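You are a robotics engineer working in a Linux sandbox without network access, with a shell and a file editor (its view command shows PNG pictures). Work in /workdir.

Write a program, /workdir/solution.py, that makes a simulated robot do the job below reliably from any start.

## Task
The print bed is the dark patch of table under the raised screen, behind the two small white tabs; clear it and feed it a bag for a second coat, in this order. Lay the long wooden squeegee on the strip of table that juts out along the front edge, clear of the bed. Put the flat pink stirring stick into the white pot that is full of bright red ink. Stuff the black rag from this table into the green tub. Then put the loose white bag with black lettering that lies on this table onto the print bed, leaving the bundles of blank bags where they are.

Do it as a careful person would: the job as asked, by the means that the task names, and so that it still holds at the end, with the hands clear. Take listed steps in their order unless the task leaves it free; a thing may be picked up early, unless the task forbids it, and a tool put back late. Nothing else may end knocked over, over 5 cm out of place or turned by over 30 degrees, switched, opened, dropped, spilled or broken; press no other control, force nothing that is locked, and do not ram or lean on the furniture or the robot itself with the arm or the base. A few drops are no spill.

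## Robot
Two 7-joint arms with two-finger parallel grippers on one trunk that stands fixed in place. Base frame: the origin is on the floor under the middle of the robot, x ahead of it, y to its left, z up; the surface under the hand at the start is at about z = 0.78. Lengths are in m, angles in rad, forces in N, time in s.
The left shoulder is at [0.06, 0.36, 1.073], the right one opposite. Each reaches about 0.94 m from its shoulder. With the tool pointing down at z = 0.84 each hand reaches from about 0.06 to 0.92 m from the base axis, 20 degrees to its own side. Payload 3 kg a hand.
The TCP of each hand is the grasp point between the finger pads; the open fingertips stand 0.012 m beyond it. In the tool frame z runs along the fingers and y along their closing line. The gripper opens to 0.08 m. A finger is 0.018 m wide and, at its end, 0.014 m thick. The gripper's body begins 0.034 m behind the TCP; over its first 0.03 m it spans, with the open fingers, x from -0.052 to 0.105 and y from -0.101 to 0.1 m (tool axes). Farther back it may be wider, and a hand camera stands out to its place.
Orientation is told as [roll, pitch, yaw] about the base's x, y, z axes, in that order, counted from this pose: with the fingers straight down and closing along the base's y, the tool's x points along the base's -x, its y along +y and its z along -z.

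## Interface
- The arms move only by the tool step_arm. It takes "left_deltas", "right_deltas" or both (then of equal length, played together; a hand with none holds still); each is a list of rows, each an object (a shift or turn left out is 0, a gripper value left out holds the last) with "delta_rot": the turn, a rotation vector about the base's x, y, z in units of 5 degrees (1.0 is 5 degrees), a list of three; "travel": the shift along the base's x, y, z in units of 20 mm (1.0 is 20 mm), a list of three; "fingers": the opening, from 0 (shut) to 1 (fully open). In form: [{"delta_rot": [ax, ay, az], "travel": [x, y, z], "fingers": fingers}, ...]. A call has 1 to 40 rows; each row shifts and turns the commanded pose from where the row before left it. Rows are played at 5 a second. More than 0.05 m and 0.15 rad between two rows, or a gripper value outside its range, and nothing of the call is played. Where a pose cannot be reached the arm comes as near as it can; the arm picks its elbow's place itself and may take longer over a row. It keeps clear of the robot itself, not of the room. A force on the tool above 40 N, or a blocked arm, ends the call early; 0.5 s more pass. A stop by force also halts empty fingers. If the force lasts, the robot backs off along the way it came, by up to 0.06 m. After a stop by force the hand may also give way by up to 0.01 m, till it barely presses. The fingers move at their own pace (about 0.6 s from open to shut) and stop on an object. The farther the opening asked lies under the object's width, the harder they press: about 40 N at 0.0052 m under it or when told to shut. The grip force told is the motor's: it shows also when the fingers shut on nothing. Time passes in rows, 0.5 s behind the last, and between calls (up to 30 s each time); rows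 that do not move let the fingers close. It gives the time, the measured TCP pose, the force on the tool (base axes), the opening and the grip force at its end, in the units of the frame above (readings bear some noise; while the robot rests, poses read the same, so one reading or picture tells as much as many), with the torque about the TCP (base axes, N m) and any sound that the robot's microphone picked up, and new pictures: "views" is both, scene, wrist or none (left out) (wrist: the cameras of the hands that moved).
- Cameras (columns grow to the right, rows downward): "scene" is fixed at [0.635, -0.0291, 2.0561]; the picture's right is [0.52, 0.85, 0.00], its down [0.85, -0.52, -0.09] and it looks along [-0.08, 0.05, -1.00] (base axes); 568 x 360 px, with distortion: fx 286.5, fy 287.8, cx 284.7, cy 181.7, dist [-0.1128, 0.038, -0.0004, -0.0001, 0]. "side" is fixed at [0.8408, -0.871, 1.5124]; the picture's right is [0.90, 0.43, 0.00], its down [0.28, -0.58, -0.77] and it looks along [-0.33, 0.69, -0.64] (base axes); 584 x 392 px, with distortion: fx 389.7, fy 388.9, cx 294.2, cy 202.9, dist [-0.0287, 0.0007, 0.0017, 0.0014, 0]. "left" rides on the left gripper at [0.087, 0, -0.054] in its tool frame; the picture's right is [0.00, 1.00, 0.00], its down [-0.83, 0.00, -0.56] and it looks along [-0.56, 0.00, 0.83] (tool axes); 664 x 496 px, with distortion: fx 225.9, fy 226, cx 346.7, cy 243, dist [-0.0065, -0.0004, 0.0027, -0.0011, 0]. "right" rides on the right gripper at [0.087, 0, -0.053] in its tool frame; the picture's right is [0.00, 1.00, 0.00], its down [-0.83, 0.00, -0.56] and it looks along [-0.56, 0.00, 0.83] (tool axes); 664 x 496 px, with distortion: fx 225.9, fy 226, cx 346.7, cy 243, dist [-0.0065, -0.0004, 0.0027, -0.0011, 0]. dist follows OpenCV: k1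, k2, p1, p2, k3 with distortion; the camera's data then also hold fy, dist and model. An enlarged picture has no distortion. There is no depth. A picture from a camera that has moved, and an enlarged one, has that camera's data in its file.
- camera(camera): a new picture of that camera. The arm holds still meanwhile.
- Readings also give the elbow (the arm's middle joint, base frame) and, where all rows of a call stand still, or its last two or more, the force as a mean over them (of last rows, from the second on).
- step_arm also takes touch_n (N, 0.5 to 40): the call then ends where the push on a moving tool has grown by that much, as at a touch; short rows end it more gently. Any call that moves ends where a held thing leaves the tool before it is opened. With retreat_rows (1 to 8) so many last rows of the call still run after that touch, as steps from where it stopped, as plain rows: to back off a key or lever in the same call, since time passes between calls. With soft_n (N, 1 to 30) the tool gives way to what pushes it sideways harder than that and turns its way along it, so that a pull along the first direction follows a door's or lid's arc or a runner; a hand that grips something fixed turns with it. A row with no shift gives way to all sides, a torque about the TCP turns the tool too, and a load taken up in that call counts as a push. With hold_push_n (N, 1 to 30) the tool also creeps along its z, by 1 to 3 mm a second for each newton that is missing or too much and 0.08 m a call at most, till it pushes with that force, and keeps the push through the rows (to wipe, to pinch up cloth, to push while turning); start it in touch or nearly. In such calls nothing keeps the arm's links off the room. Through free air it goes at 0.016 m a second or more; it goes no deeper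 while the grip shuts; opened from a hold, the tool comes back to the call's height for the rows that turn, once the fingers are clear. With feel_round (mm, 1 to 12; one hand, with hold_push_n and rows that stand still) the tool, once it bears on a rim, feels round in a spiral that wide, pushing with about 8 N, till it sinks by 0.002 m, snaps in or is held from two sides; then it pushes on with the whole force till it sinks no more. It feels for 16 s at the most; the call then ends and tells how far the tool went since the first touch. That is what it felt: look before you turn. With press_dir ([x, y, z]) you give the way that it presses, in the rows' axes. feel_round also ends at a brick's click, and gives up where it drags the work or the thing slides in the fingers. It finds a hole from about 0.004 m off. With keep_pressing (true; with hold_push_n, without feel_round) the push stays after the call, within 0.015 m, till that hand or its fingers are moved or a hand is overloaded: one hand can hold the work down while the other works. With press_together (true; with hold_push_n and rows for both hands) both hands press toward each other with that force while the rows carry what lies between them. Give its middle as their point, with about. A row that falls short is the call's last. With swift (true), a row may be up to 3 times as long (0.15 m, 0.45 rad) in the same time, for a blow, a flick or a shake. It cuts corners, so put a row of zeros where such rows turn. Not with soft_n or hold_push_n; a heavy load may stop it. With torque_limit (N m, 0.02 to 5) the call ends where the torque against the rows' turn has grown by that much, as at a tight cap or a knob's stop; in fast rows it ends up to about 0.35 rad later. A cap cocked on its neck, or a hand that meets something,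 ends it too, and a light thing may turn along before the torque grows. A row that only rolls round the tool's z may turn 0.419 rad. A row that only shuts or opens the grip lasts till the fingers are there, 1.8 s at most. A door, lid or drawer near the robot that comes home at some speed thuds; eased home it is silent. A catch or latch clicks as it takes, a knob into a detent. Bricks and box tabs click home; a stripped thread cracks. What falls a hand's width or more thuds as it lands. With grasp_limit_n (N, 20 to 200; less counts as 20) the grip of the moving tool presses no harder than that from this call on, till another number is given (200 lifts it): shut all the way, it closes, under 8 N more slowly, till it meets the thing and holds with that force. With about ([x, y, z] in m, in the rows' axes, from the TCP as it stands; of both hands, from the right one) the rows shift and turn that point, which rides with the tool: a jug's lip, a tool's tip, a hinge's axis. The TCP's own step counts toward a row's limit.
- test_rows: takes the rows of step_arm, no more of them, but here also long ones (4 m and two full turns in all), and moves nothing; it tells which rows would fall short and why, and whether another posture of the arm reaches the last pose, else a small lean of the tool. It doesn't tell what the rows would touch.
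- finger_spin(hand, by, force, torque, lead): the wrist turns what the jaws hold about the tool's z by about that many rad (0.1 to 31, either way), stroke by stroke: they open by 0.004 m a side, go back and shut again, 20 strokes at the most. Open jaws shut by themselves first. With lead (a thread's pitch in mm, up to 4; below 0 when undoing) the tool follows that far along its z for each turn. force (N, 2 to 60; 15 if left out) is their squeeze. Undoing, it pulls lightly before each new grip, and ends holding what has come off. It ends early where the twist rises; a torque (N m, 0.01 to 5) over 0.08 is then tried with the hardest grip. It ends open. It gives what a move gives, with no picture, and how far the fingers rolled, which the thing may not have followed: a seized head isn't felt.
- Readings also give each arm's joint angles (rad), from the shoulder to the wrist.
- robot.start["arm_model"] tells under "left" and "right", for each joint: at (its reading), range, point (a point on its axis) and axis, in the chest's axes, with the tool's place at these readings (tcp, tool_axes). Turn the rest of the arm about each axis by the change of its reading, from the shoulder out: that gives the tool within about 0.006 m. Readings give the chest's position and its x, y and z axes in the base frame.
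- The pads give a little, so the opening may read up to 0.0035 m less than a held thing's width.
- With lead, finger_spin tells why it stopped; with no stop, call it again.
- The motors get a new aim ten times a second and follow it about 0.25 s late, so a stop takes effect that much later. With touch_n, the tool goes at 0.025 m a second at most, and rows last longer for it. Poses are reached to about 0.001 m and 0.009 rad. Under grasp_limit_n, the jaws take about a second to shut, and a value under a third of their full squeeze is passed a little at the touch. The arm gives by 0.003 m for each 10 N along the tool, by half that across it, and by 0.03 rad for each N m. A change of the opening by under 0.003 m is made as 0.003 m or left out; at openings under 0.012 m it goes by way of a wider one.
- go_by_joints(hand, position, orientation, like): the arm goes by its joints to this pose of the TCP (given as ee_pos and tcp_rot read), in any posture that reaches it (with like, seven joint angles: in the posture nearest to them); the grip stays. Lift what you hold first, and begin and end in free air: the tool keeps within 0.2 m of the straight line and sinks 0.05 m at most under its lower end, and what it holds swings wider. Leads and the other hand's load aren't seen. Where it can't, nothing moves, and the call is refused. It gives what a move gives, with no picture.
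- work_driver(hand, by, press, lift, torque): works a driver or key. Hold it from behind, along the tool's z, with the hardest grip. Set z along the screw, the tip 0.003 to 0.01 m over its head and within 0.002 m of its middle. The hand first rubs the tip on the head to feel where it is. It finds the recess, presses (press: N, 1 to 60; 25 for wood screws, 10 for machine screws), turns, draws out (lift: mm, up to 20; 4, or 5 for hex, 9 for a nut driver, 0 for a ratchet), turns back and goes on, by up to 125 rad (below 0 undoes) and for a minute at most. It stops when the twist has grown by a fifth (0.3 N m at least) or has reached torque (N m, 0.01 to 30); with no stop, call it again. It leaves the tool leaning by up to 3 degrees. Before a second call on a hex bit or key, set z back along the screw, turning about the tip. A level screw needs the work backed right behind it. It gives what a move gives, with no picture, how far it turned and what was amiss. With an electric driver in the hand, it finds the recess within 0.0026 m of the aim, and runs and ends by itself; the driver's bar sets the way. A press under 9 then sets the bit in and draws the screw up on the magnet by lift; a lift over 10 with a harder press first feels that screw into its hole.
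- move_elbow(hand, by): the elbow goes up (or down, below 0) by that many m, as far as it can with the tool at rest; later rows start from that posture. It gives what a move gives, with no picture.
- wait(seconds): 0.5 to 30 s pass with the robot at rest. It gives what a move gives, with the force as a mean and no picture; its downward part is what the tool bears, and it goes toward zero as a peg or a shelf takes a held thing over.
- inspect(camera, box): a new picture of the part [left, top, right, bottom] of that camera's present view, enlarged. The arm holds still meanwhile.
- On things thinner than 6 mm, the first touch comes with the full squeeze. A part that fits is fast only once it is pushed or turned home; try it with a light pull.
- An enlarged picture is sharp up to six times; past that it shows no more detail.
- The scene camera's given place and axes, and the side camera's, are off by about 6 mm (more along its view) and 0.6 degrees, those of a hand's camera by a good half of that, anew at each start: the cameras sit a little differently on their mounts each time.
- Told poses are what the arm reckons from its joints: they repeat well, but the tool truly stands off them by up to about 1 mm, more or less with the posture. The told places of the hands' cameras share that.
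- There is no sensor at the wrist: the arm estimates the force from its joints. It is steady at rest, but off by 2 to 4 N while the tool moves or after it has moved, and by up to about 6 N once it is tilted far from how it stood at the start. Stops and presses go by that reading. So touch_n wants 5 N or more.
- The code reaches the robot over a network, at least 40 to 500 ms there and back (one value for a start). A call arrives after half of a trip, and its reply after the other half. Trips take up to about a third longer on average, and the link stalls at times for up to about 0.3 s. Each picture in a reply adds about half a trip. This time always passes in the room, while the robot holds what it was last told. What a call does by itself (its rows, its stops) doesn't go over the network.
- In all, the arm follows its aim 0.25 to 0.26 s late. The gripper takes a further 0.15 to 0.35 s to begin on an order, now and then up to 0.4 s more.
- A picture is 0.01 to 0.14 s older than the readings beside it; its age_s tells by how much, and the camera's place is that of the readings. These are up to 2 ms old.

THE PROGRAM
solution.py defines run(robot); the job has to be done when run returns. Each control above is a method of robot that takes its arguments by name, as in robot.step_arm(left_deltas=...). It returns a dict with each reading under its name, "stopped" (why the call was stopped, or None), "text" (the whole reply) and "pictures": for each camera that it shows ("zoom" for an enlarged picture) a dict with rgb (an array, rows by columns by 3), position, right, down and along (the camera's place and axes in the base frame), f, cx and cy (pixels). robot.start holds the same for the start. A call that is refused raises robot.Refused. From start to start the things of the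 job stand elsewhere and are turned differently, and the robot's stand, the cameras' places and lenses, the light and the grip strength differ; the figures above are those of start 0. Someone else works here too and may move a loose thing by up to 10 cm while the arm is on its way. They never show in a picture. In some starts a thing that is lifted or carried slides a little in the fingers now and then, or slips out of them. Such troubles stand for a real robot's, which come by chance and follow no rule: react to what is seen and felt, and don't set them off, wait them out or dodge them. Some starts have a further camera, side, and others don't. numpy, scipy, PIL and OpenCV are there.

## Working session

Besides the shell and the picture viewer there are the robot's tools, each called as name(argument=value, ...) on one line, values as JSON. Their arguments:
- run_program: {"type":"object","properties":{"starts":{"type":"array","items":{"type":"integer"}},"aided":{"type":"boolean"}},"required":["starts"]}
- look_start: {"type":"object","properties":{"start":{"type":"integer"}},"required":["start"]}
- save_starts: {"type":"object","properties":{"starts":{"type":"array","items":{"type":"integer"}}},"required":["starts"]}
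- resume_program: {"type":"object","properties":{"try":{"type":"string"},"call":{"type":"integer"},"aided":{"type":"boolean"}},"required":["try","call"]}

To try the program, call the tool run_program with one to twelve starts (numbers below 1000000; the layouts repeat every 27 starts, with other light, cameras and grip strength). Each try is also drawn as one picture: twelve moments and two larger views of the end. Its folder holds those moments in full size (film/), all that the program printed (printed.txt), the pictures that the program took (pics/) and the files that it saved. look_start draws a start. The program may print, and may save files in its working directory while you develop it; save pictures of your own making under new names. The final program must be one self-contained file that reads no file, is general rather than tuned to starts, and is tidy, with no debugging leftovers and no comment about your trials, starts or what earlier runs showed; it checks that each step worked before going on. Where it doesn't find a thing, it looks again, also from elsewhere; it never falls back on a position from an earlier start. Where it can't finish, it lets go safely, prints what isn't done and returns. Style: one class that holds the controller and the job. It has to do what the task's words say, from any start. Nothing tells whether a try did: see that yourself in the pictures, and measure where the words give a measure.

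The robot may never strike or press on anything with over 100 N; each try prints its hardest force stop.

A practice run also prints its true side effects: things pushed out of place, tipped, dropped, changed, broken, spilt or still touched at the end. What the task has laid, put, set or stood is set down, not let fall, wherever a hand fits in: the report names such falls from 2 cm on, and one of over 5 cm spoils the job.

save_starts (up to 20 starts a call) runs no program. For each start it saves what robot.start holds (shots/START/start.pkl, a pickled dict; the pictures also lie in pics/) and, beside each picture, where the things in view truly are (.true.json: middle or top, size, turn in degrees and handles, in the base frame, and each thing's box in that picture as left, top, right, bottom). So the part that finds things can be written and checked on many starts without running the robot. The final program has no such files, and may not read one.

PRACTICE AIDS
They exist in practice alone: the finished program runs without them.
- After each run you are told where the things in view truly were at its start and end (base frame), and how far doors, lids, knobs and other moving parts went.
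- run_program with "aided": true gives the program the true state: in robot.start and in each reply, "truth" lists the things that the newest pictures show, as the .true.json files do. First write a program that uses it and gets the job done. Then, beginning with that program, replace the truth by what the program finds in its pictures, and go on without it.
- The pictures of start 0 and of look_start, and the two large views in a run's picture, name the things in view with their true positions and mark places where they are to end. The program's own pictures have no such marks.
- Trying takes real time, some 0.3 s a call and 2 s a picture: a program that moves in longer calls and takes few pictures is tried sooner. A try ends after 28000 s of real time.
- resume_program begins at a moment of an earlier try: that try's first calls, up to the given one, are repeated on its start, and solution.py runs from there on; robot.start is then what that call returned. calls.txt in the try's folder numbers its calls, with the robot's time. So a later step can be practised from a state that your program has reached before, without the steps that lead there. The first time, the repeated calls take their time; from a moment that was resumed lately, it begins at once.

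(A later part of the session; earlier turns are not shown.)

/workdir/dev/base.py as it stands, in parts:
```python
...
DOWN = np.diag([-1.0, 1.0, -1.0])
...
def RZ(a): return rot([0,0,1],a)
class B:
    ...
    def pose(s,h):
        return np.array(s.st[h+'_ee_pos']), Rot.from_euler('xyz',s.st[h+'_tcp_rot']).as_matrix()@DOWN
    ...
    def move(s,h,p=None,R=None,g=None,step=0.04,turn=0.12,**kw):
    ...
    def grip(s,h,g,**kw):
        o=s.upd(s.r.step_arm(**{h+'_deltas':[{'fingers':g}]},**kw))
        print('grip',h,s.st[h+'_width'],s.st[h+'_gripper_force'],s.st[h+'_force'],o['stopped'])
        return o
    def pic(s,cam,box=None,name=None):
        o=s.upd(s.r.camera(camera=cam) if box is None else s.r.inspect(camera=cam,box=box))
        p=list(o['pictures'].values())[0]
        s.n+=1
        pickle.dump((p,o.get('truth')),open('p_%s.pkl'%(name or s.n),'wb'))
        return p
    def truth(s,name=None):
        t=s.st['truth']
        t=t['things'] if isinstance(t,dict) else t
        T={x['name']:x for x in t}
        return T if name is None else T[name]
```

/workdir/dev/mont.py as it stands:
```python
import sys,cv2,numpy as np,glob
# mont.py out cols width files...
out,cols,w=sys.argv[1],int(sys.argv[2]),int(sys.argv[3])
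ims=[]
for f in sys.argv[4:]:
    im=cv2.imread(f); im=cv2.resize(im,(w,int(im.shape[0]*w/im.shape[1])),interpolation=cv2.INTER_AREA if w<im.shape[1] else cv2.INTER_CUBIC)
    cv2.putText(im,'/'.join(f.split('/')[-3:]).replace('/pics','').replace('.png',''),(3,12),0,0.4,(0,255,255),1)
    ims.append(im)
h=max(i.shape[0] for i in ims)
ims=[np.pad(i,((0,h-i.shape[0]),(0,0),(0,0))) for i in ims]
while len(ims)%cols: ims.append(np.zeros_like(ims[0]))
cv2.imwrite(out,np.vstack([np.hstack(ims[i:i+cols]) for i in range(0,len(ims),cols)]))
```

resume_program(try="005_start0", call=65, aided=true)

```text
start 0: the program ran to its end; ended at 190 s after 41 calls; force stops 0; side effects: none; picture: runs/006_start0/film.png
truly, at the start (base frame, m): long squeegee middle [0.552, -0.03, 0.822], turned -64.0 degrees; table front strip top [0.325, -0.545, 0.78], turned -90.0 degrees; pink ink stirrer middle [0.858, -0.181, 0.783], turned 2.0 degrees; red ink pot middle [0.319, -0.066, 0.828], turned -12.0 degrees; black rag middle [0.709, -0.282, 0.789], its own corners [[0.64, -0.334, 0.78], [0.773, -0.339, 0.78], [0.78, -0.218, 0.78], [0.628, -0.218, 0.784]], 72% lying open; green tub middle [0.449, -0.369, 0.835], turned -146.0 degrees; freshly printed carrier bag middle [0.713, 0.463, 0.812], its own corners [[0.742, 0.805, 0.819], [0.391, 0.38, 0.78], [0.681, 0.13, 0.78], [1.033, 0.545, 0.782]], 100% lying open; print bed top [0.742, -0.093, 0.78], turned -90.0 degrees; lid middle [0.727, -0.516, 1.008], turned 4.0 degrees
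truly, at the end (base frame, m): long squeegee middle [0.29, -0.68, 0.79], turned -91.0 degrees; table front strip top [0.325, -0.545, 0.78], turned -90.0 degrees; pink ink stirrer middle [0.307, -0.08, 0.854], turned 51.0 degrees; red ink pot middle [0.319, -0.066, 0.828], turned -12.0 degrees; black rag middle [0.447, -0.369, 0.806], its own corners [[0.408, -0.412, 0.831], [0.452, -0.428, 0.817], [0.481, -0.315, 0.846], [0.427, -0.315, 0.82]], 36% lying open; green tub middle [0.449, -0.369, 0.835], turned -146.0 degrees; freshly printed carrier bag middle [0.753, -0.107, 0.784], its own corners [[0.577, 0.188, 0.78], [0.558, -0.371, 0.78], [0.91, -0.404, 0.786], [0.975, 0.151, 0.78]], 100% lying open; print bed top [0.742, -0.093, 0.78], turned -90.0 degrees
truly, parts that move: right wing screw turns from 0 (shut) to 180 (open) degrees: -0 at the start, -0 to -0 on the way, -0 at the end; printing screen turns from 0 (shut) to 100 (open) degrees: 100 at the start, 100 to 100 on the way, 100 at the end
11], [0.253, 0.738, 0.8]] 0.883 0.92
move left [ 0.7545 -0.0302  0.8405] err 0.0012 rerr 0.000 F [-0.4, -0.7, 0.6] w 0.0015 t 145.0
   BAG [0.013 0.29  0.813] [[-0.168, 0.579, 0.818], [-0.127, 0.03, 0.785], [0.134, 0.001, 0.788], [0.23, 0.541, 0.818]] 0.863 0.9
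move left [ 0.7532 -0.0513  0.8362] err 0.1012 rerr 0.000 F [-0.3, -0.3, 0.4] w 0.0015 t 146.6
   BAG [0.014 0.267 0.811] [[-0.164, 0.558, 0.818], [-0.129, 0.008, 0.785], [0.132, -0.023, 0.786], [0.234, 0.514, 0.818]] 0.86 0.9
move left [ 0.7521 -0.0533  0.8353] err 0.1040 rerr 0.000 F [-0.1, -0.6, 0.2] w 0.0015 t 148.6
grip left 0.0481 0.0 [-0.5, -0.9, 0.5] None
move left [ 0.7501 -0.0574  0.843 ] err 0.1828 rerr 0.000 F [-1.3, 0.0, -0.6] w 0.0481 t 150.9
move left [0.3507 0.4992 1.1518] err 0.0021 rerr 0.010 F [-0.7, 0.4, -0.6] w 0.0481 t 156.8
   BAG [0.017 0.265 0.8  ] [[-0.165, 0.555, 0.818], [-0.176, 0.0, 0.781], [0.19, -0.024, 0.785], [0.233, 0.523, 0.818]] 0.826 0.99
move right [ 0.7501 -0.0854  0.9002] err 0.0004 rerr 0.006 F [0.1, -1.7, 0.4] w 0.0799 t 162.0
move right [ 0.7499 -0.0841  0.8193] err 0.0012 rerr 0.006 F [0.8, -1.9, 0.7] w 0.0799 t 164.6
STOP stopped in row 11 (right hand): the force on the tool changed by as much as was asked; the commanded pose now lies on the row's line, as far along as the tool got
move right [ 0.751  -0.0852  0.7937] err 0.0088 rerr 0.006 F [1.3, 0.1, 4.1] w 0.0799 t 167.6
grip right 0.0019 4.7 [0.4, -2.3, 3.0] None
move right [ 0.7498 -0.0846  0.8201] err 0.0005 rerr 0.005 F [1.9, -1.0, -0.6] w 0.0019 t 175.2
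   BAG [0.019 0.25  0.801] [[-0.149, 0.546, 0.819], [-0.142, -0.004, 0.78], [0.146, -0.046, 0.783], [0.246, 0.484, 0.817]] 0.836 0.91
move right [ 0.7408 -0.348   0.8094] err 0.0013 rerr 0.011 F [1.2, -0.3, 0.2] w 0.0019 t 179.2
   BAG [ 0.01  -0.012  0.786] [[-0.16, 0.285, 0.78], [-0.153, -0.272, 0.78], [0.137, -0.313, 0.788], [0.236, 0.234, 0.78]] 0.827 0.94
move right [ 0.7421 -0.3483  0.7972] err 0.0004 rerr 0.000 F [2.1, -2.5, 0.1] w 0.0019 t 180.8
grip right 0.0799 0.1 [1.9, -2.8, 0.1] None
move right [ 0.7424 -0.3476  1.0004] err 0.0007 rerr 0.000 F [2.3, -0.4, -0.3] w 0.0799 t 184.9
   BAG [ 0.011 -0.014  0.784] [[-0.165, 0.281, 0.78], [-0.184, -0.278, 0.78], [0.168, -0.311, 0.786], [0.233, 0.244, 0.78]] 0.811 1.0
move right [ 0.3002 -0.4502  1.1507] err 0.0008 rerr 0.006 F [2.1, -1.7, -0.7] w 0.0799 t 189.7
   BAG [ 0.011 -0.014  0.784] [[-0.165, 0.281, 0.78], [-0.184, -0.278, 0.78], [0.168, -0.311, 0.786], [0.233, 0.244, 0.78]] 0.811 1.0
```

```bash
cd /workdir; head -14 runs/006_start0/printed.txt | cut -c1-170; P=runs/006_start0/pics; ls $P | grep png | tr '\n' ' '; python3 dev/mont.py out/a.png 4 400 $(ls $P/*.png | grep -v /000_ | tail -16)
```

```text
move left [0.5418 0.2597 0.9199] err 0.0006 rerr 0.004 F [0.7, 0.6, 0.2] w 0.0559 t 123.0
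move left [0.5425 0.2597 0.8298] err 0.0002 rerr 0.003 F [-0.5, -0.5, 0.0] w 0.0559 t 124.9
STOP stopped in row 14 (left hand): the force on the tool changed by as much as was asked; the commanded pose now lies on the row's line, as far along as the tool got
move left [0.5424 0.2593 0.7933] err 0.0033 rerr 0.007 F [0.0, 0.2, 1.3] w 0.0559 t 128.7
grip left 0.0015 39.7 [0.4, 0.9, 0.9] None
move left [0.5419 0.2603 0.8595] err 0.0009 rerr 0.001 F [-1.3, -0.1, -0.4] w 0.0015 t 134.4
   BAG [-0.062  0.537  0.82 ] [[-0.038, 0.878, 0.818], [-0.318, 0.407, 0.78], [-0.136, 0.239, 0.794], [0.259, 0.614, 0.801]] 0.883 0.9
move left [0.598  0.2214 0.8599] err 0.0007 rerr 0.008 F [-0.5, 1.0, -0.2] w 0.0015 t 136.9
move left [0.6601 0.1911 0.8603] err 0.0011 rerr 0.003 F [-0.8, 1.6, 0.4] w 0.0015 t 138.5
move left [0.7276 0.1748 0.8602] err 0.0009 rerr 0.004 F [-0.6, 0.8, 0.8] w 0.0015 t 140.1
move left [0.7688 0.1683 0.8597] err 0.0009 rerr 0.004 F [-1.5, -0.3, 0.4] w 0.0015 t 141.4
   BAG [0.035 0.489 0.826] [[-0.14, 0.781, 0.818], [-0.115, 0.228, 0.828], [0.153, 0.209, 0.811], [0.253, 0.738, 0.8]] 0.883 0.92
move left [ 0.7545 -0.0302  0.8405] err 0.0012 rerr 0.000 F [-0.4, -0.7, 0.6] w 0.0015 t 145.0
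   BAG [0.013 0.29  0.813] [[-0.168, 0.579, 0.818], [-0.127, 0.03, 0.785], [0.134, 0.001, 0.788], [0.23, 0.541, 0.818]] 0.863 0.9
087_left.png 090_left.png 093_left.png 095_left.png 096_side.png 102_scene.png 104_scene.png 106_scene.png 107_side.png 113_scene.png 115_right.png 120_right.png 122_right.png 125_scene.png 129_right.png 132_scene.png 
```

View /workdir/out/a.png

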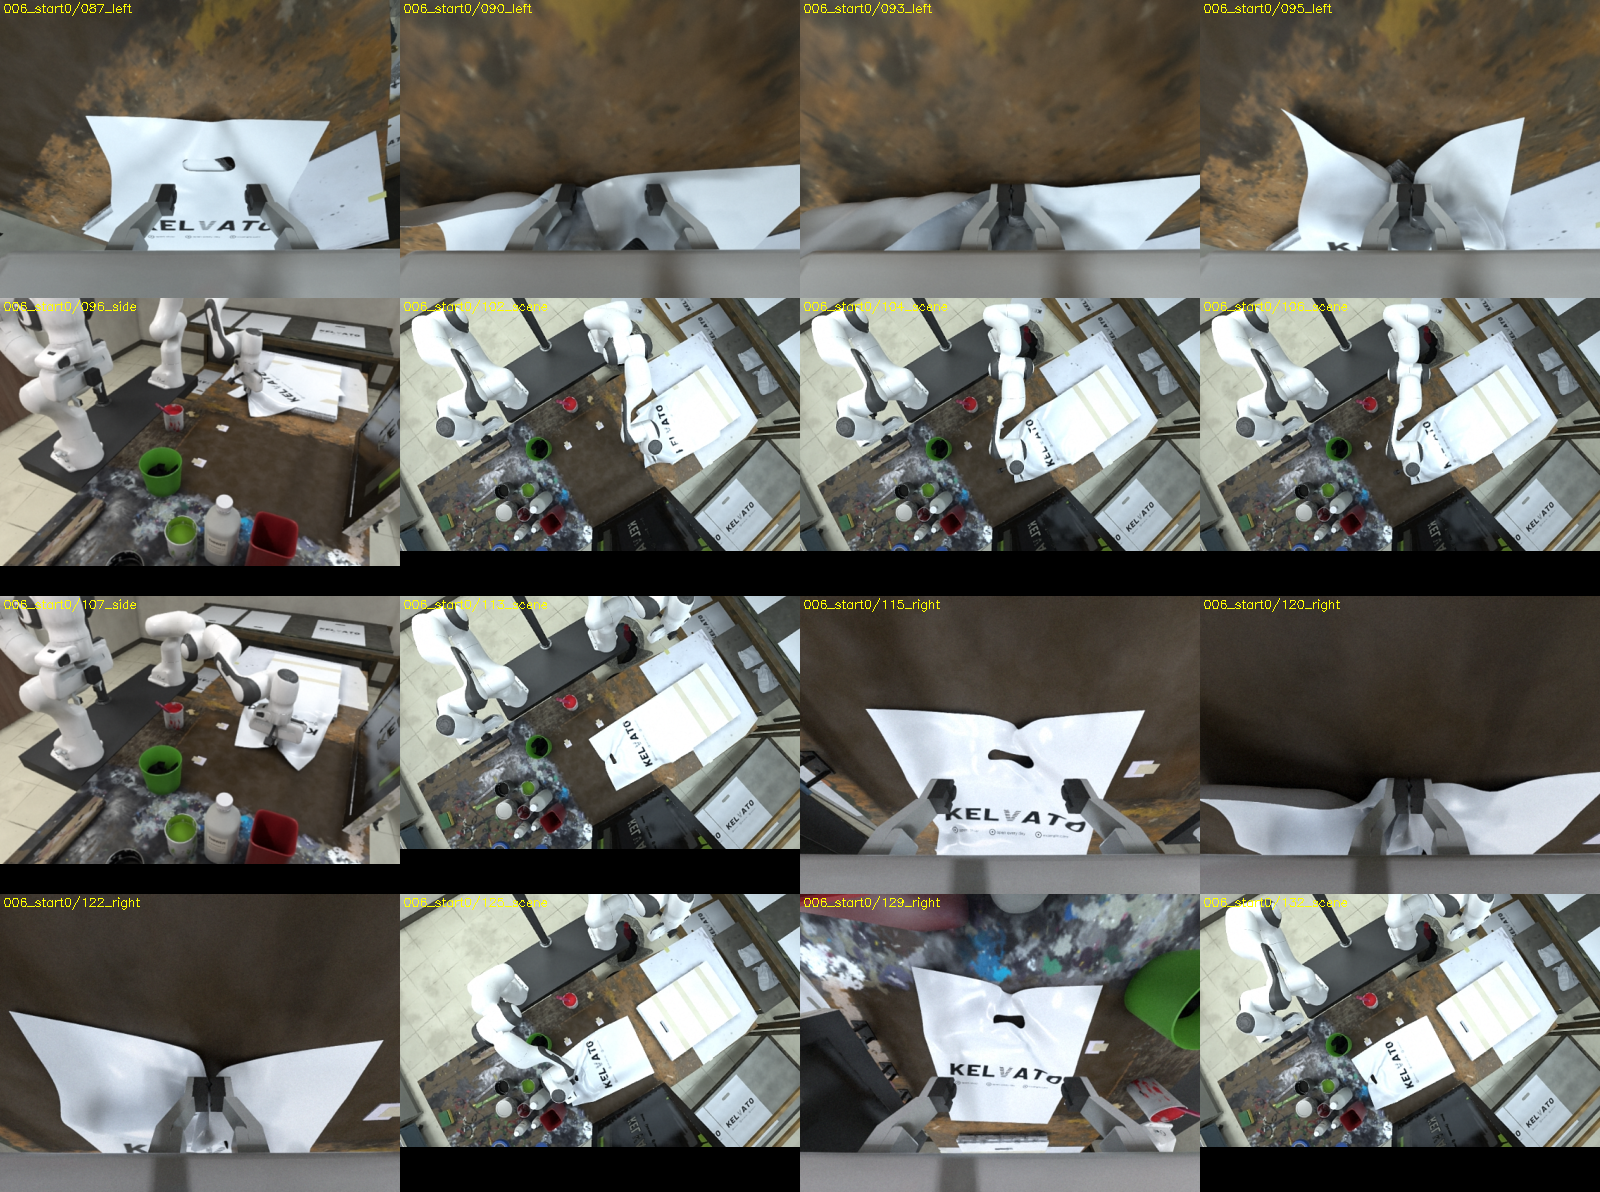

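```bash
cd /workdir
cat runs/005_start11/calls.txt | tr '\n' ';'
cat > dev/e5.py <<'EOF'
def run(robot):
    b=B(robot); h='right'
    p,R=b.pose(h); print(p,b.st['right_joint angles'])
    for z in (0.812,0.808,0.806,0.804,0.803,0.802,0.801):
        p[2]=z; b.move(h,p,R,step=0.001,touch_n=5); print(b.st['right_joint angles'], b.truth().get('long squeegee'))
    b.pic('side'); b.pic('scene')
    p[2]=0.804; b.move(h,p,R)
    for g in (0.8,0.9,1.0): b.grip(h,g)
    p[2]=0.9; b.move(h,p,R)
EOF
cat dev/base.py dev/e5.py > solution.py
```

```text
1 3.0 s step_arm;2 5.7 s step_arm;3 7.5 s step_arm;4 11.7 s step_arm;5 12.0 s camera;6 14.2 s step_arm;7 14.5 s camera;8 17.1 s step_arm;9 17.5 s camera;10 20.1 s step_arm;11 22.7 s step_arm;12 23.0 s camera;13 26.1 s step_arm;14 29.2 s step_arm;15 30.3 s step_arm;16 32.5 s step_arm;17 32.8 s camera;
```

resume_program(try="005_start11", call=13, aided=true)

```text
start 11: the program ran to its end; ended at 47 s after 14 calls; force stops 0; side effects: none; picture: runs/007_start11/film.png
truly, at the start (base frame, m): long squeegee middle [0.614, -0.038, 0.79], turned -59.0 degrees; table front strip top [0.325, -0.545, 0.78], turned -90.0 degrees; pink ink stirrer middle [0.886, 0.039, 0.783], turned 138.0 degrees; red ink pot middle [0.432, -0.029, 0.828], turned 90.0 degrees; black rag middle [0.709, -0.282, 0.789], its own corners [[0.64, -0.334, 0.78], [0.773, -0.339, 0.78], [0.78, -0.218, 0.78], [0.628, -0.218, 0.784]], 72% lying open; green tub middle [0.423, -0.492, 0.835], turned 15.0 degrees; freshly printed carrier bag middle [0.713, 0.463, 0.812], its own corners [[0.742, 0.805, 0.819], [0.391, 0.38, 0.78], [0.681, 0.13, 0.78], [1.033, 0.545, 0.782]], 100% lying open; print bed top [0.742, -0.093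, 0.78], turned -90.0 degrees; lid middle [0.727, -0.516, 1.008], turned 4.0 degrees; large thinner bottle middle [0.727, -0.516, 0.896], turned 4.0 degrees; green ink pot middle [0.625, -0.55, 0.828], turned -50.0 degrees; red tool tin middle [0.85, -0.503, 0.865], turned -85.0 degrees
truly, at the end (base frame, m): long squeegee middle [0.299, -0.262, 0.79], turned -90.0 degrees; table front strip top [0.325, -0.545, 0.78], turned -90.0 degrees; pink ink stirrer middle [0.886, 0.039, 0.783], turned 138.0 degrees; red ink pot middle [0.432, -0.029, 0.828], turned 90.0 degrees; black rag middle [0.709, -0.282, 0.789], its own corners [[0.64, -0.334, 0.78], [0.773, -0.339, 0.78], [0.78, -0.218, 0.78], [0.628, -0.218, 0.784]], 72% lying open; green tub middle [0.423, -0.492, 0.835], turned 15.0 degrees; freshly printed carrier bag middle [0.713, 0.463, 0.812], its own corners [[0.742, 0.805, 0.819], [0.391, 0.38, 0.78], [0.681, 0.13, 0.78], [1.033, 0.545, 0.782]], 100% lying open; print bed top [0.742, -0.093, 0.78], turned -90.0 degrees; green ink pot middle [0.625, -0.55, 0.828], turned -50.0 degrees
 err 0.0012 rerr 0.000 F [0.3, -0.4, -2.2] w 0.0612 t 28.8
[-0.827, -0.232, 1.503, 3.014, 0.965, 0.319, 1.293] {'name': 'long squeegee', 'centre': [0.297, -0.261, 0.801], 'size': [0.295, 0.024, 0.082], 'yaw': -90.0, 'tilt': 83, 'foot_top_z': [0.784, 0.818]}
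move right [ 0.3105 -0.26    0.8079] err 0.0007 rerr 0.000 F [1.6, 0.3, -1.4] w 0.0612 t 30.6
[-0.939, -0.188, 1.599, 3.011, 0.925, 0.274, 1.316] {'name': 'long squeegee', 'centre': [0.299, -0.261, 0.796], 'size': [0.295, 0.024, 0.082], 'yaw': -90.0, 'tilt': 83, 'foot_top_z': [0.779, 0.813]}
move right [ 0.3098 -0.2608  0.806 ] err 0.0004 rerr 0.001 F [1.6, 0.3, -1.4] w 0.0612 t 32.1
[-0.984, -0.175, 1.637, 3.014, 0.913, 0.257, 1.321] {'name': 'long squeegee', 'centre': [0.298, -0.262, 0.794], 'size': [0.295, 0.024, 0.082], 'yaw': -90.0, 'tilt': 83, 'foot_top_z': [0.777, 0.812]}
move right [ 0.3104 -0.2608  0.8044] err 0.0006 rerr 0.000 F [1.5, -0.4, -1.2] w 0.0612 t 33.6
[-1.049, -0.209, 1.724, 2.997, 1.005, 0.281, 1.253] {'name': 'long squeegee', 'centre': [0.299, -0.262, 0.792], 'size': [0.295, 0.024, 0.082], 'yaw': -90.0, 'tilt': 83, 'foot_top_z': [0.775, 0.81]}
move right [ 0.3101 -0.2604  0.8024] err 0.0006 rerr 0.000 F [2.5, -0.5, -1.3] w 0.0612 t 34.8
[-1.075, -0.253, 1.775, 2.983, 1.094, 0.314, 1.194] {'name': 'long squeegee', 'centre': [0.299, -0.262, 0.791], 'size': [0.295, 0.024, 0.082], 'yaw': -90.0, 'tilt': 83, 'foot_top_z': [0.774, 0.808]}
move right [ 0.3099 -0.2603  0.8022] err 0.0003 rerr 0.001 F [2.5, -0.6, -1.3] w 0.0612 t 35.9
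[-1.08, -0.253, 1.78, 2.983, 1.094, 0.312, 1.192] {'name': 'long squeegee', 'centre': [0.298, -0.261, 0.79], 'size': [0.295, 0.024, 0.082], 'yaw': -90.0, 'tilt': 83, 'foot_top_z': [0.773, 0.807]}
STOP stopped in row 2 (right hand): the force on the tool changed by as much as was asked; the commanded pose now lies on the row's line, as far along as the tool got
move right [ 0.3093 -0.2603  0.8024] err 0.0016 rerr 0.002 F [2.0, 0.4, -2.7] w 0.0612 t 37.3
[-1.07, -0.25, 1.772, 2.985, 1.091, 0.311, 1.197] {'name': 'long squeegee', 'centre': [0.298, -0.261, 0.791], 'size': [0.295, 0.024, 0.082], 'yaw': -90.0, 'tilt': 83, 'foot_top_z': [0.774, 0.808]}
move right [ 0.3103 -0.2609  0.804 ] err 0.0005 rerr 0.001 F [2.7, -0.5, -3.0] w 0.0612 t 39.6
grip right 0.0643 0.1 [3.1, -0.8, 0.7] None
grip right 0.0721 0.1 [3.1, -0.7, 0.7] None
grip right 0.0799 0.0 [3.0, -0.7, 0.7] None
move right [ 0.3104 -0.2602  0.899 ] err 0.0011 rerr 0.005 F [3.2, 0.5, 1.3] w 0.0799 t 46.4
```

```bash
cd /workdir; P=runs/007_start11/pics; python3 dev/mont.py out/a.png 2 568 $(ls $P/*.png | tail -2)
```

```text
(no output)
```

View /workdir/out/a.png

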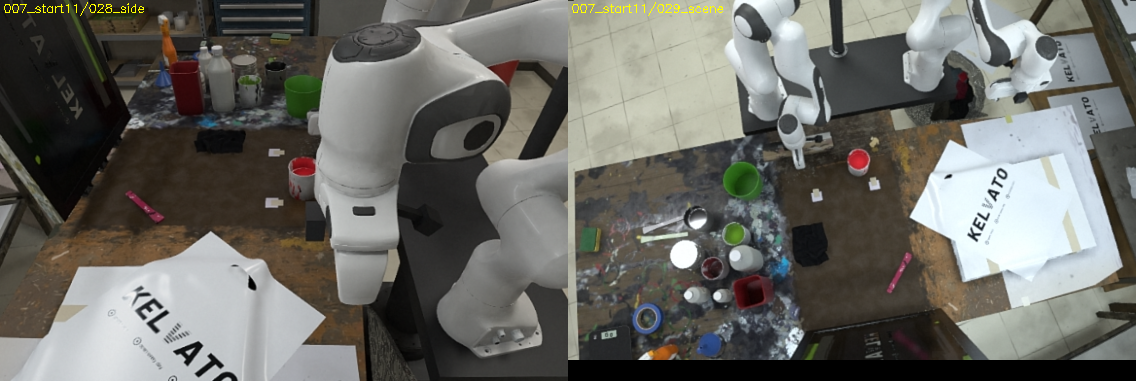

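```bash
cd /workdir
tail -8 runs/006_start0/calls.txt | tr '\n' ';'
cat > dev/e6.py <<'EOF'
BAG='freshly printed carrier bag'
o=np.array([0.742,-0.093,0])
def show(b,cam='scene'):
    b.pic(cam); x=b.truth().get(BAG); print('   BAG',np.round(np.array(x['centre'])-o,3),np.round(np.array(x['own_corners'])-o,3).tolist(),x['top_z'],x['lies_open'])
def run(robot):
    b=B(robot); h='right'
    b.move(h,o+[0,-0.1,1.0],DOWN,g=1.0)
    b.move(h,o+[0,-0.02,0.81],DOWN)
    b.move(h,o+[0,-0.02,0.785],DOWN,step=0.003,touch_n=5)
    z=b.pose(h)[0][2]
    b.move(h,o+[-0.011,-0.006,z],RZ(0.09)@DOWN,step=0.003,turn=0.015,hold_push_n=4)
    show(b,h)
    b.move(h,o+[-0.011,0.04,z],RZ(0.09)@DOWN,step=0.006,hold_push_n=4)
    show(b,h)
    b.move(h,o+[-0.04,0.04,z],RZ(0.3)@DOWN,step=0.006,turn=0.03,hold_push_n=4)
    show(b,h)
    b.move(h,o+[-0.011,-0.006,z],RZ(0.09)@DOWN,step=0.006,turn=0.03,hold_push_n=4)
    b.move(h,o+[0,-0.05,1.0],DOWN); show(b,h)
    R=RZ(np.pi/2)@DOWN
    b.move(h,o+[0,-0.25,0.9],R,g=0.2); b.pic(h)
    b.move(h,o+[0,-0.25,0.82],R)
    b.move(h,o+[0,-0.25,0.785],R,step=0.003,touch_n=5); show(b,h)
    b.grip(h,1.0); show(b,h)
    b.move(h,o+[0,-0.25,1.0],R); show(b,h)
EOF
cat dev/base.py dev/e6.py > solution.py
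```

```text
99 179.2 s step_arm;100 179.5 s camera;101 180.8 s step_arm;102 182.8 s step_arm;103 184.9 s step_arm;104 185.2 s camera;105 189.7 s step_arm;106 190.0 s camera;
```

resume_program(try="006_start0", call=104, aided=true)

```text
start 0: the program ran to its end; ended at 219 s after 21 calls; force stops 0; side effects: none; picture: runs/008_start0/film.png
truly, at the start (base frame, m): long squeegee middle [0.552, -0.03, 0.822], turned -64.0 degrees; table front strip top [0.325, -0.545, 0.78], turned -90.0 degrees; pink ink stirrer middle [0.858, -0.181, 0.783], turned 2.0 degrees; red ink pot middle [0.319, -0.066, 0.828], turned -12.0 degrees; black rag middle [0.709, -0.282, 0.789], its own corners [[0.64, -0.334, 0.78], [0.773, -0.339, 0.78], [0.78, -0.218, 0.78], [0.628, -0.218, 0.784]], 72% lying open; green tub middle [0.449, -0.369, 0.835], turned -146.0 degrees; freshly printed carrier bag middle [0.713, 0.463, 0.812], its own corners [[0.742, 0.805, 0.819], [0.391, 0.38, 0.78], [0.681, 0.13, 0.78], [1.033, 0.545, 0.782]], 100% lying open; print bed top [0.742, -0.093, 0.78], turned -90.0 degrees; lid middle [0.727, -0.516, 1.008], turned 4.0 degrees
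truly, at the end (base frame, m): long squeegee middle [0.29, -0.68, 0.79], turned -91.0 degrees; table front strip top [0.325, -0.545, 0.78], turned -90.0 degrees; pink ink stirrer middle [0.307, -0.08, 0.854], turned 51.0 degrees; red ink pot middle [0.319, -0.066, 0.828], turned -12.0 degrees; black rag middle [0.447, -0.369, 0.806], its own corners [[0.408, -0.412, 0.831], [0.452, -0.428, 0.817], [0.481, -0.315, 0.846], [0.427, -0.315, 0.82]], 36% lying open; green tub middle [0.449, -0.369, 0.835], turned -146.0 degrees; freshly printed carrier bag middle [0.73, -0.091, 0.783], its own corners [[0.511, 0.174, 0.78], [0.573, -0.382, 0.782], [0.933, -0.36, 0.787], [0.911, 0.198, 0.78]], 100% lying open; print bed top [0.742, -0.093, 0.78], turned -90.0 degrees; lid middle [0.727, -0.516, 1.008], turned 4.0 degrees; large thinner bottle middle [0.727, -0.516, 0.896], turned 4.0 degrees; red tool tin middle [0.85, -0.503, 0.865], turned -85.0 degrees; green ink pot middle [0.625, -0.55, 0.828], turned -50.0 degrees; lid middle [0.84, -0.635, 0.883], turned -110.0 degrees; small thinner bottle middle [0.84, -0.635, 0.834], turned -110.0 degrees; stained mixing pot middle [0.735, -0.65, 0.823], turned 70.0 degrees; lid middle [0.82, -0.725, 0.923], turned -110.0 degrees
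truly, parts that move: right wing screw turns from 0 (shut) to 180 (open) degrees: -0 at the start, -0 to -0 on the way, -0 at the end; printing screen turns from 0 (shut) to 100 (open) degrees: 100 at the start, 100 to 100 on the way, 100 at the end
move right [ 0.7424 -0.1927  1.0009] err 0.0010 rerr 0.002 F [0.7, -3.6, -0.7] w 0.0799 t 187.4
move right [ 0.7418 -0.1135  0.8096] err 0.0007 rerr 0.005 F [1.4, -1.8, 0.5] w 0.0799 t 189.4
STOP stopped in row 9 (right hand): the force on the tool changed by as much as was asked; the commanded pose now lies on the row's line, as far along as the tool got
move right [ 0.7425 -0.1123  0.7937] err 0.0087 rerr 0.003 F [2.3, -0.7, 1.8] w 0.0799 t 192.0
move right [ 0.7305 -0.0988  0.7937] err 0.0005 rerr 0.005 F [3.1, -1.5, 2.2] w 0.0799 t 194.0
   BAG [-0.015  0.002  0.784] [[-0.23, 0.27, 0.78], [-0.173, -0.287, 0.78], [0.183, -0.27, 0.788], [0.169, 0.289, 0.78]] 0.808 1.0
move right [ 0.7313 -0.0536  0.7936] err 0.0007 rerr 0.002 F [2.3, -4.1, 3.9] w 0.0799 t 196.8
   BAG [-0.014  0.048  0.784] [[-0.231, 0.314, 0.78], [-0.171, -0.242, 0.78], [0.185, -0.224, 0.788], [0.169, 0.335, 0.78]] 0.808 1.0
move right [ 0.702  -0.0521  0.7937] err 0.0009 rerr 0.007 F [5.8, -1.2, 3.6] w 0.0799 t 199.6
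   BAG [-0.044  0.048  0.784] [[-0.305, 0.271, 0.78], [-0.146, -0.265, 0.78], [0.201, -0.182, 0.788], [0.084, 0.364, 0.78]] 0.808 1.0
move right [ 0.7309 -0.0992  0.7936] err 0.0002 rerr 0.004 F [-0.6, -0.4, 4.9] w 0.0799 t 202.8
move right [ 0.741  -0.1435  0.9977] err 0.0026 rerr 0.007 F [2.3, -1.2, -0.3] w 0.0799 t 204.9
   BAG [-0.014  0.002  0.784] [[-0.229, 0.27, 0.78], [-0.173, -0.287, 0.78], [0.183, -0.27, 0.788], [0.17, 0.288, 0.78]] 0.809 1.0
move right [ 0.7425 -0.3429  0.8996] err 0.0006 rerr 0.006 F [2.6, 0.8, 1.3] w 0.0159 t 209.1
move right [ 0.7425 -0.3422  0.8204] err 0.0010 rerr 0.006 F [1.2, -2.3, 0.6] w 0.0159 t 210.9
STOP stopped in row 12 (right hand): the force on the tool changed by as much as was asked; the commanded pose now lies on the row's line, as far along as the tool got
move right [ 0.7428 -0.3429  0.7937] err 0.0087 rerr 0.002 F [1.2, -0.9, 1.4] w 0.0159 t 214.1
   BAG [-0.014  0.     0.785] [[-0.229, 0.267, 0.78], [-0.173, -0.286, 0.78], [0.181, -0.272, 0.792], [0.17, 0.286, 0.78]] 0.812 1.0
grip right 0.0799 0.0 [2.9, -0.8, 0.6] None
   BAG [-0.012  0.002  0.784] [[-0.231, 0.267, 0.78], [-0.167, -0.289, 0.782], [0.187, -0.263, 0.814], [0.169, 0.291, 0.78]] 0.814 1.0
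move right [ 0.741  -0.3427  0.9994] err 0.0012 rerr 0.004 F [2.8, -1.6, 1.1] w 0.0799 t 218.6
   BAG [-0.012  0.002  0.783] [[-0.231, 0.267, 0.78], [-0.169, -0.289, 0.782], [0.191, -0.267, 0.787], [0.169, 0.291, 0.78]] 0.807 1.0
```

```bash
cd /workdir
cat > dev/e7.py <<'EOF'
BAG='freshly printed carrier bag'
o=np.array([0.742,-0.093,0])
def show(b,cam='scene'):
    b.pic(cam); x=b.truth().get(BAG); print('   BAG',np.round(np.array(x['centre'])-o,3),np.round(np.array(x['own_corners'])-o,3).tolist(),x['top_z'],x['lies_open'])
def run(robot):
    b=B(robot); h='left'
    yaw=np.radians(50.4); u=np.array([np.cos(yaw),np.sin(yaw),0])
    p=o+[-0.206,0.345,0.92]+0.018*u
    R=RZ(yaw)@DOWN
    b.move(h,p,R,g=1.0)
    p[2]=0.835; b.move(h,p,R); p[2]=0.785
    b.move(h,p,R,step=0.003,touch_n=5); b.pic(h)
    p=b.pose(h)[0]
    L=0.40
    rear=p+L*u
    for a in (62,74,86):
        y=np.radians(a); u=np.array([np.cos(y),np.sin(y),0])
        b.move(h,rear-L*u,RZ(y)@DOWN,step=0.012,hold_push_n=4)
    show(b,h); show(b)
    p=b.pose(h)[0]
    q=p-0.19*u
    b.move(h,q,step=0.012,hold_push_n=4); show(b); b.pic('side')
    q[2]=0.95; b.move(h,q); b.move(h,[0.35,0.5,1.15],DOWN); show(b)
    h='right'
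    C=np.array(b.truth(BAG)['own_corners']); m=(C[1]+C[2])/2; u=(C[0]+C[3])/2-m; u[2]=0; u/=np.linalg.norm(u); yaw=np.arctan2(u[1],u[0])
    R=RZ(yaw)@DOWN; p=m+0.035*u; p[2]=0.9
    b.move(h,p,R,g=1.0); b.pic(h); p[2]=0.82; b.move(h,p,R); p[2]=0.785
    b.move(h,p,R,step=0.003,touch_n=5)
    z=b.pose(h)[0][2]
    b.move(h,o+[0,-0.24,z],RZ(np.pi/2)@DOWN,step=0.012,hold_push_n=4); show(b)
    b.move(h,o+[0,-0.24,1.0]); show(b,h)
    b.move(h,[0.3,-0.45,1.15],DOWN); show(b)
EOF
cat dev/base.py dev/e7.py > solution.py
```

```text
(no output)
```

resume_program(try="005_start0", call=65, aided=true)

```text
start 0: the program ran to its end; ended at 173 s after 25 calls; force stops 0; side effects: none; picture: runs/009_start0/film.png
truly, at the start (base frame, m): long squeegee middle [0.552, -0.03, 0.822], turned -64.0 degrees; table front strip top [0.325, -0.545, 0.78], turned -90.0 degrees; pink ink stirrer middle [0.858, -0.181, 0.783], turned 2.0 degrees; red ink pot middle [0.319, -0.066, 0.828], turned -12.0 degrees; black rag middle [0.709, -0.282, 0.789], its own corners [[0.64, -0.334, 0.78], [0.773, -0.339, 0.78], [0.78, -0.218, 0.78], [0.628, -0.218, 0.784]], 72% lying open; green tub middle [0.449, -0.369, 0.835], turned -146.0 degrees; freshly printed carrier bag middle [0.713, 0.463, 0.812], its own corners [[0.742, 0.805, 0.819], [0.391, 0.38, 0.78], [0.681, 0.13, 0.78], [1.033, 0.545, 0.782]], 100% lying open; print bed top [0.742, -0.093, 0.78], turned -90.0 degrees; lid middle [0.727, -0.516, 1.008], turned 4.0 degrees
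truly, at the end (base frame, m): long squeegee middle [0.29, -0.68, 0.79], turned -91.0 degrees; table front strip top [0.325, -0.545, 0.78], turned -90.0 degrees; pink ink stirrer middle [0.307, -0.08, 0.854], turned 51.0 degrees; red ink pot middle [0.319, -0.066, 0.828], turned -12.0 degrees; black rag middle [0.447, -0.369, 0.806], its own corners [[0.408, -0.412, 0.831], [0.452, -0.428, 0.817], [0.481, -0.315, 0.846], [0.427, -0.315, 0.82]], 36% lying open; green tub middle [0.449, -0.369, 0.835], turned -146.0 degrees; freshly printed carrier bag middle [0.73, -0.091, 0.782], its own corners [[0.521, 0.182, 0.78], [0.544, -0.377, 0.78], [0.934, -0.364, 0.789], [0.921, 0.195, 0.78]], 100% lying open; print bed top [0.742, -0.093, 0.78], turned -90.0 degrees
truly, parts that move: right wing screw turns from 0 (shut) to 180 (open) degrees: -0 at the start, -0 to -0 on the way, -0 at the end; printing screen turns from 0 (shut) to 100 (open) degrees: 100 at the start, 100 to 100 on the way, 100 at the end
799 t 125.7
STOP stopped in row 17 (left hand): the force on the tool changed by as much as was asked; the commanded pose now lies on the row's line, as far along as the tool got
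move left [0.5472 0.2656 0.7932] err 0.0082 rerr 0.006 F [0.5, -0.8, 1.3] w 0.0799 t 129.9
move left [0.6142 0.2215 0.7929] err 0.0009 rerr 0.004 F [-1.0, -0.7, 5.0] w 0.0799 t 132.6
move left [0.6921 0.1901 0.7927] err 0.0010 rerr 0.001 F [-3.0, 0.1, 6.5] w 0.0799 t 134.9
move left [0.7734 0.174  0.7926] err 0.0013 rerr 0.003 F [-0.7, 0.8, 3.0] w 0.0799 t 137.1
   BAG [-0.053  0.487  0.812] [[-0.332, 0.68, 0.782], [-0.112, 0.176, 0.78], [0.217, 0.284, 0.815], [0.039, 0.814, 0.818]] 0.832 0.99
   BAG [-0.053  0.487  0.812] [[-0.332, 0.68, 0.782], [-0.112, 0.176, 0.78], [0.217, 0.284, 0.815], [0.039, 0.814, 0.818]] 0.832 0.99
move left [ 0.7608 -0.0143  0.7925] err 0.0014 rerr 0.000 F [-1.5, 0.5, 4.0] w 0.0799 t 142.0
   BAG [-0.059  0.307  0.803] [[-0.326, 0.512, 0.78], [-0.127, -0.007, 0.799], [0.206, 0.103, 0.803], [0.045, 0.629, 0.818]] 0.822 0.98
move left [ 0.7599 -0.0159  0.9481] err 0.0019 rerr 0.000 F [0.1, -0.9, -0.6] w 0.0799 t 144.5
move left [0.3506 0.4999 1.1505] err 0.0008 rerr 0.011 F [-0.8, -0.5, 0.2] w 0.0799 t 149.7
   BAG [-0.064  0.307  0.798] [[-0.323, 0.517, 0.78], [-0.16, -0.018, 0.78], [0.208, 0.108, 0.785], [0.038, 0.629, 0.818]] 0.825 1.0
move right [ 0.7557 -0.0149  0.8989] err 0.0012 rerr 0.005 F [1.6, -0.2, 0.2] w 0.0799 t 154.8
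move right [ 0.756  -0.0141  0.8205] err 0.0009 rerr 0.007 F [0.7, -0.6, 0.9] w 0.0799 t 156.7
STOP stopped in row 11 (right hand): the force on the tool changed by as much as was asked; the commanded pose now lies on the row's line, as far along as the tool got
move right [ 0.7568 -0.0142  0.7938] err 0.0089 rerr 0.003 F [2.5, -2.2, 1.7] w 0.0799 t 159.7
move right [ 0.7427 -0.3329  0.7934] err 0.0008 rerr 0.007 F [1.6, 2.0, 4.3] w 0.0799 t 165.9
   BAG [-0.011  0.003  0.782] [[-0.221, 0.275, 0.78], [-0.193, -0.284, 0.78], [0.19, -0.268, 0.815], [0.179, 0.288, 0.78]] 0.815 1.0
move right [ 0.7415 -0.3336  0.9984] err 0.0018 rerr 0.000 F [2.9, -1.5, 0.9] w 0.0799 t 168.4
   BAG [-0.012  0.002  0.782] [[-0.221, 0.275, 0.78], [-0.198, -0.284, 0.78], [0.192, -0.271, 0.789], [0.179, 0.288, 0.78]] 0.798 1.0
move right [ 0.3013 -0.4491  1.1487] err 0.0020 rerr 0.004 F [2.1, 0.2, -0.2] w 0.0799 t 172.4
   BAG [-0.012  0.002  0.782] [[-0.221, 0.275, 0.78], [-0.198, -0.284, 0.78], [0.192, -0.271, 0.789], [0.179, 0.288, 0.78]] 0.798 1.0
```

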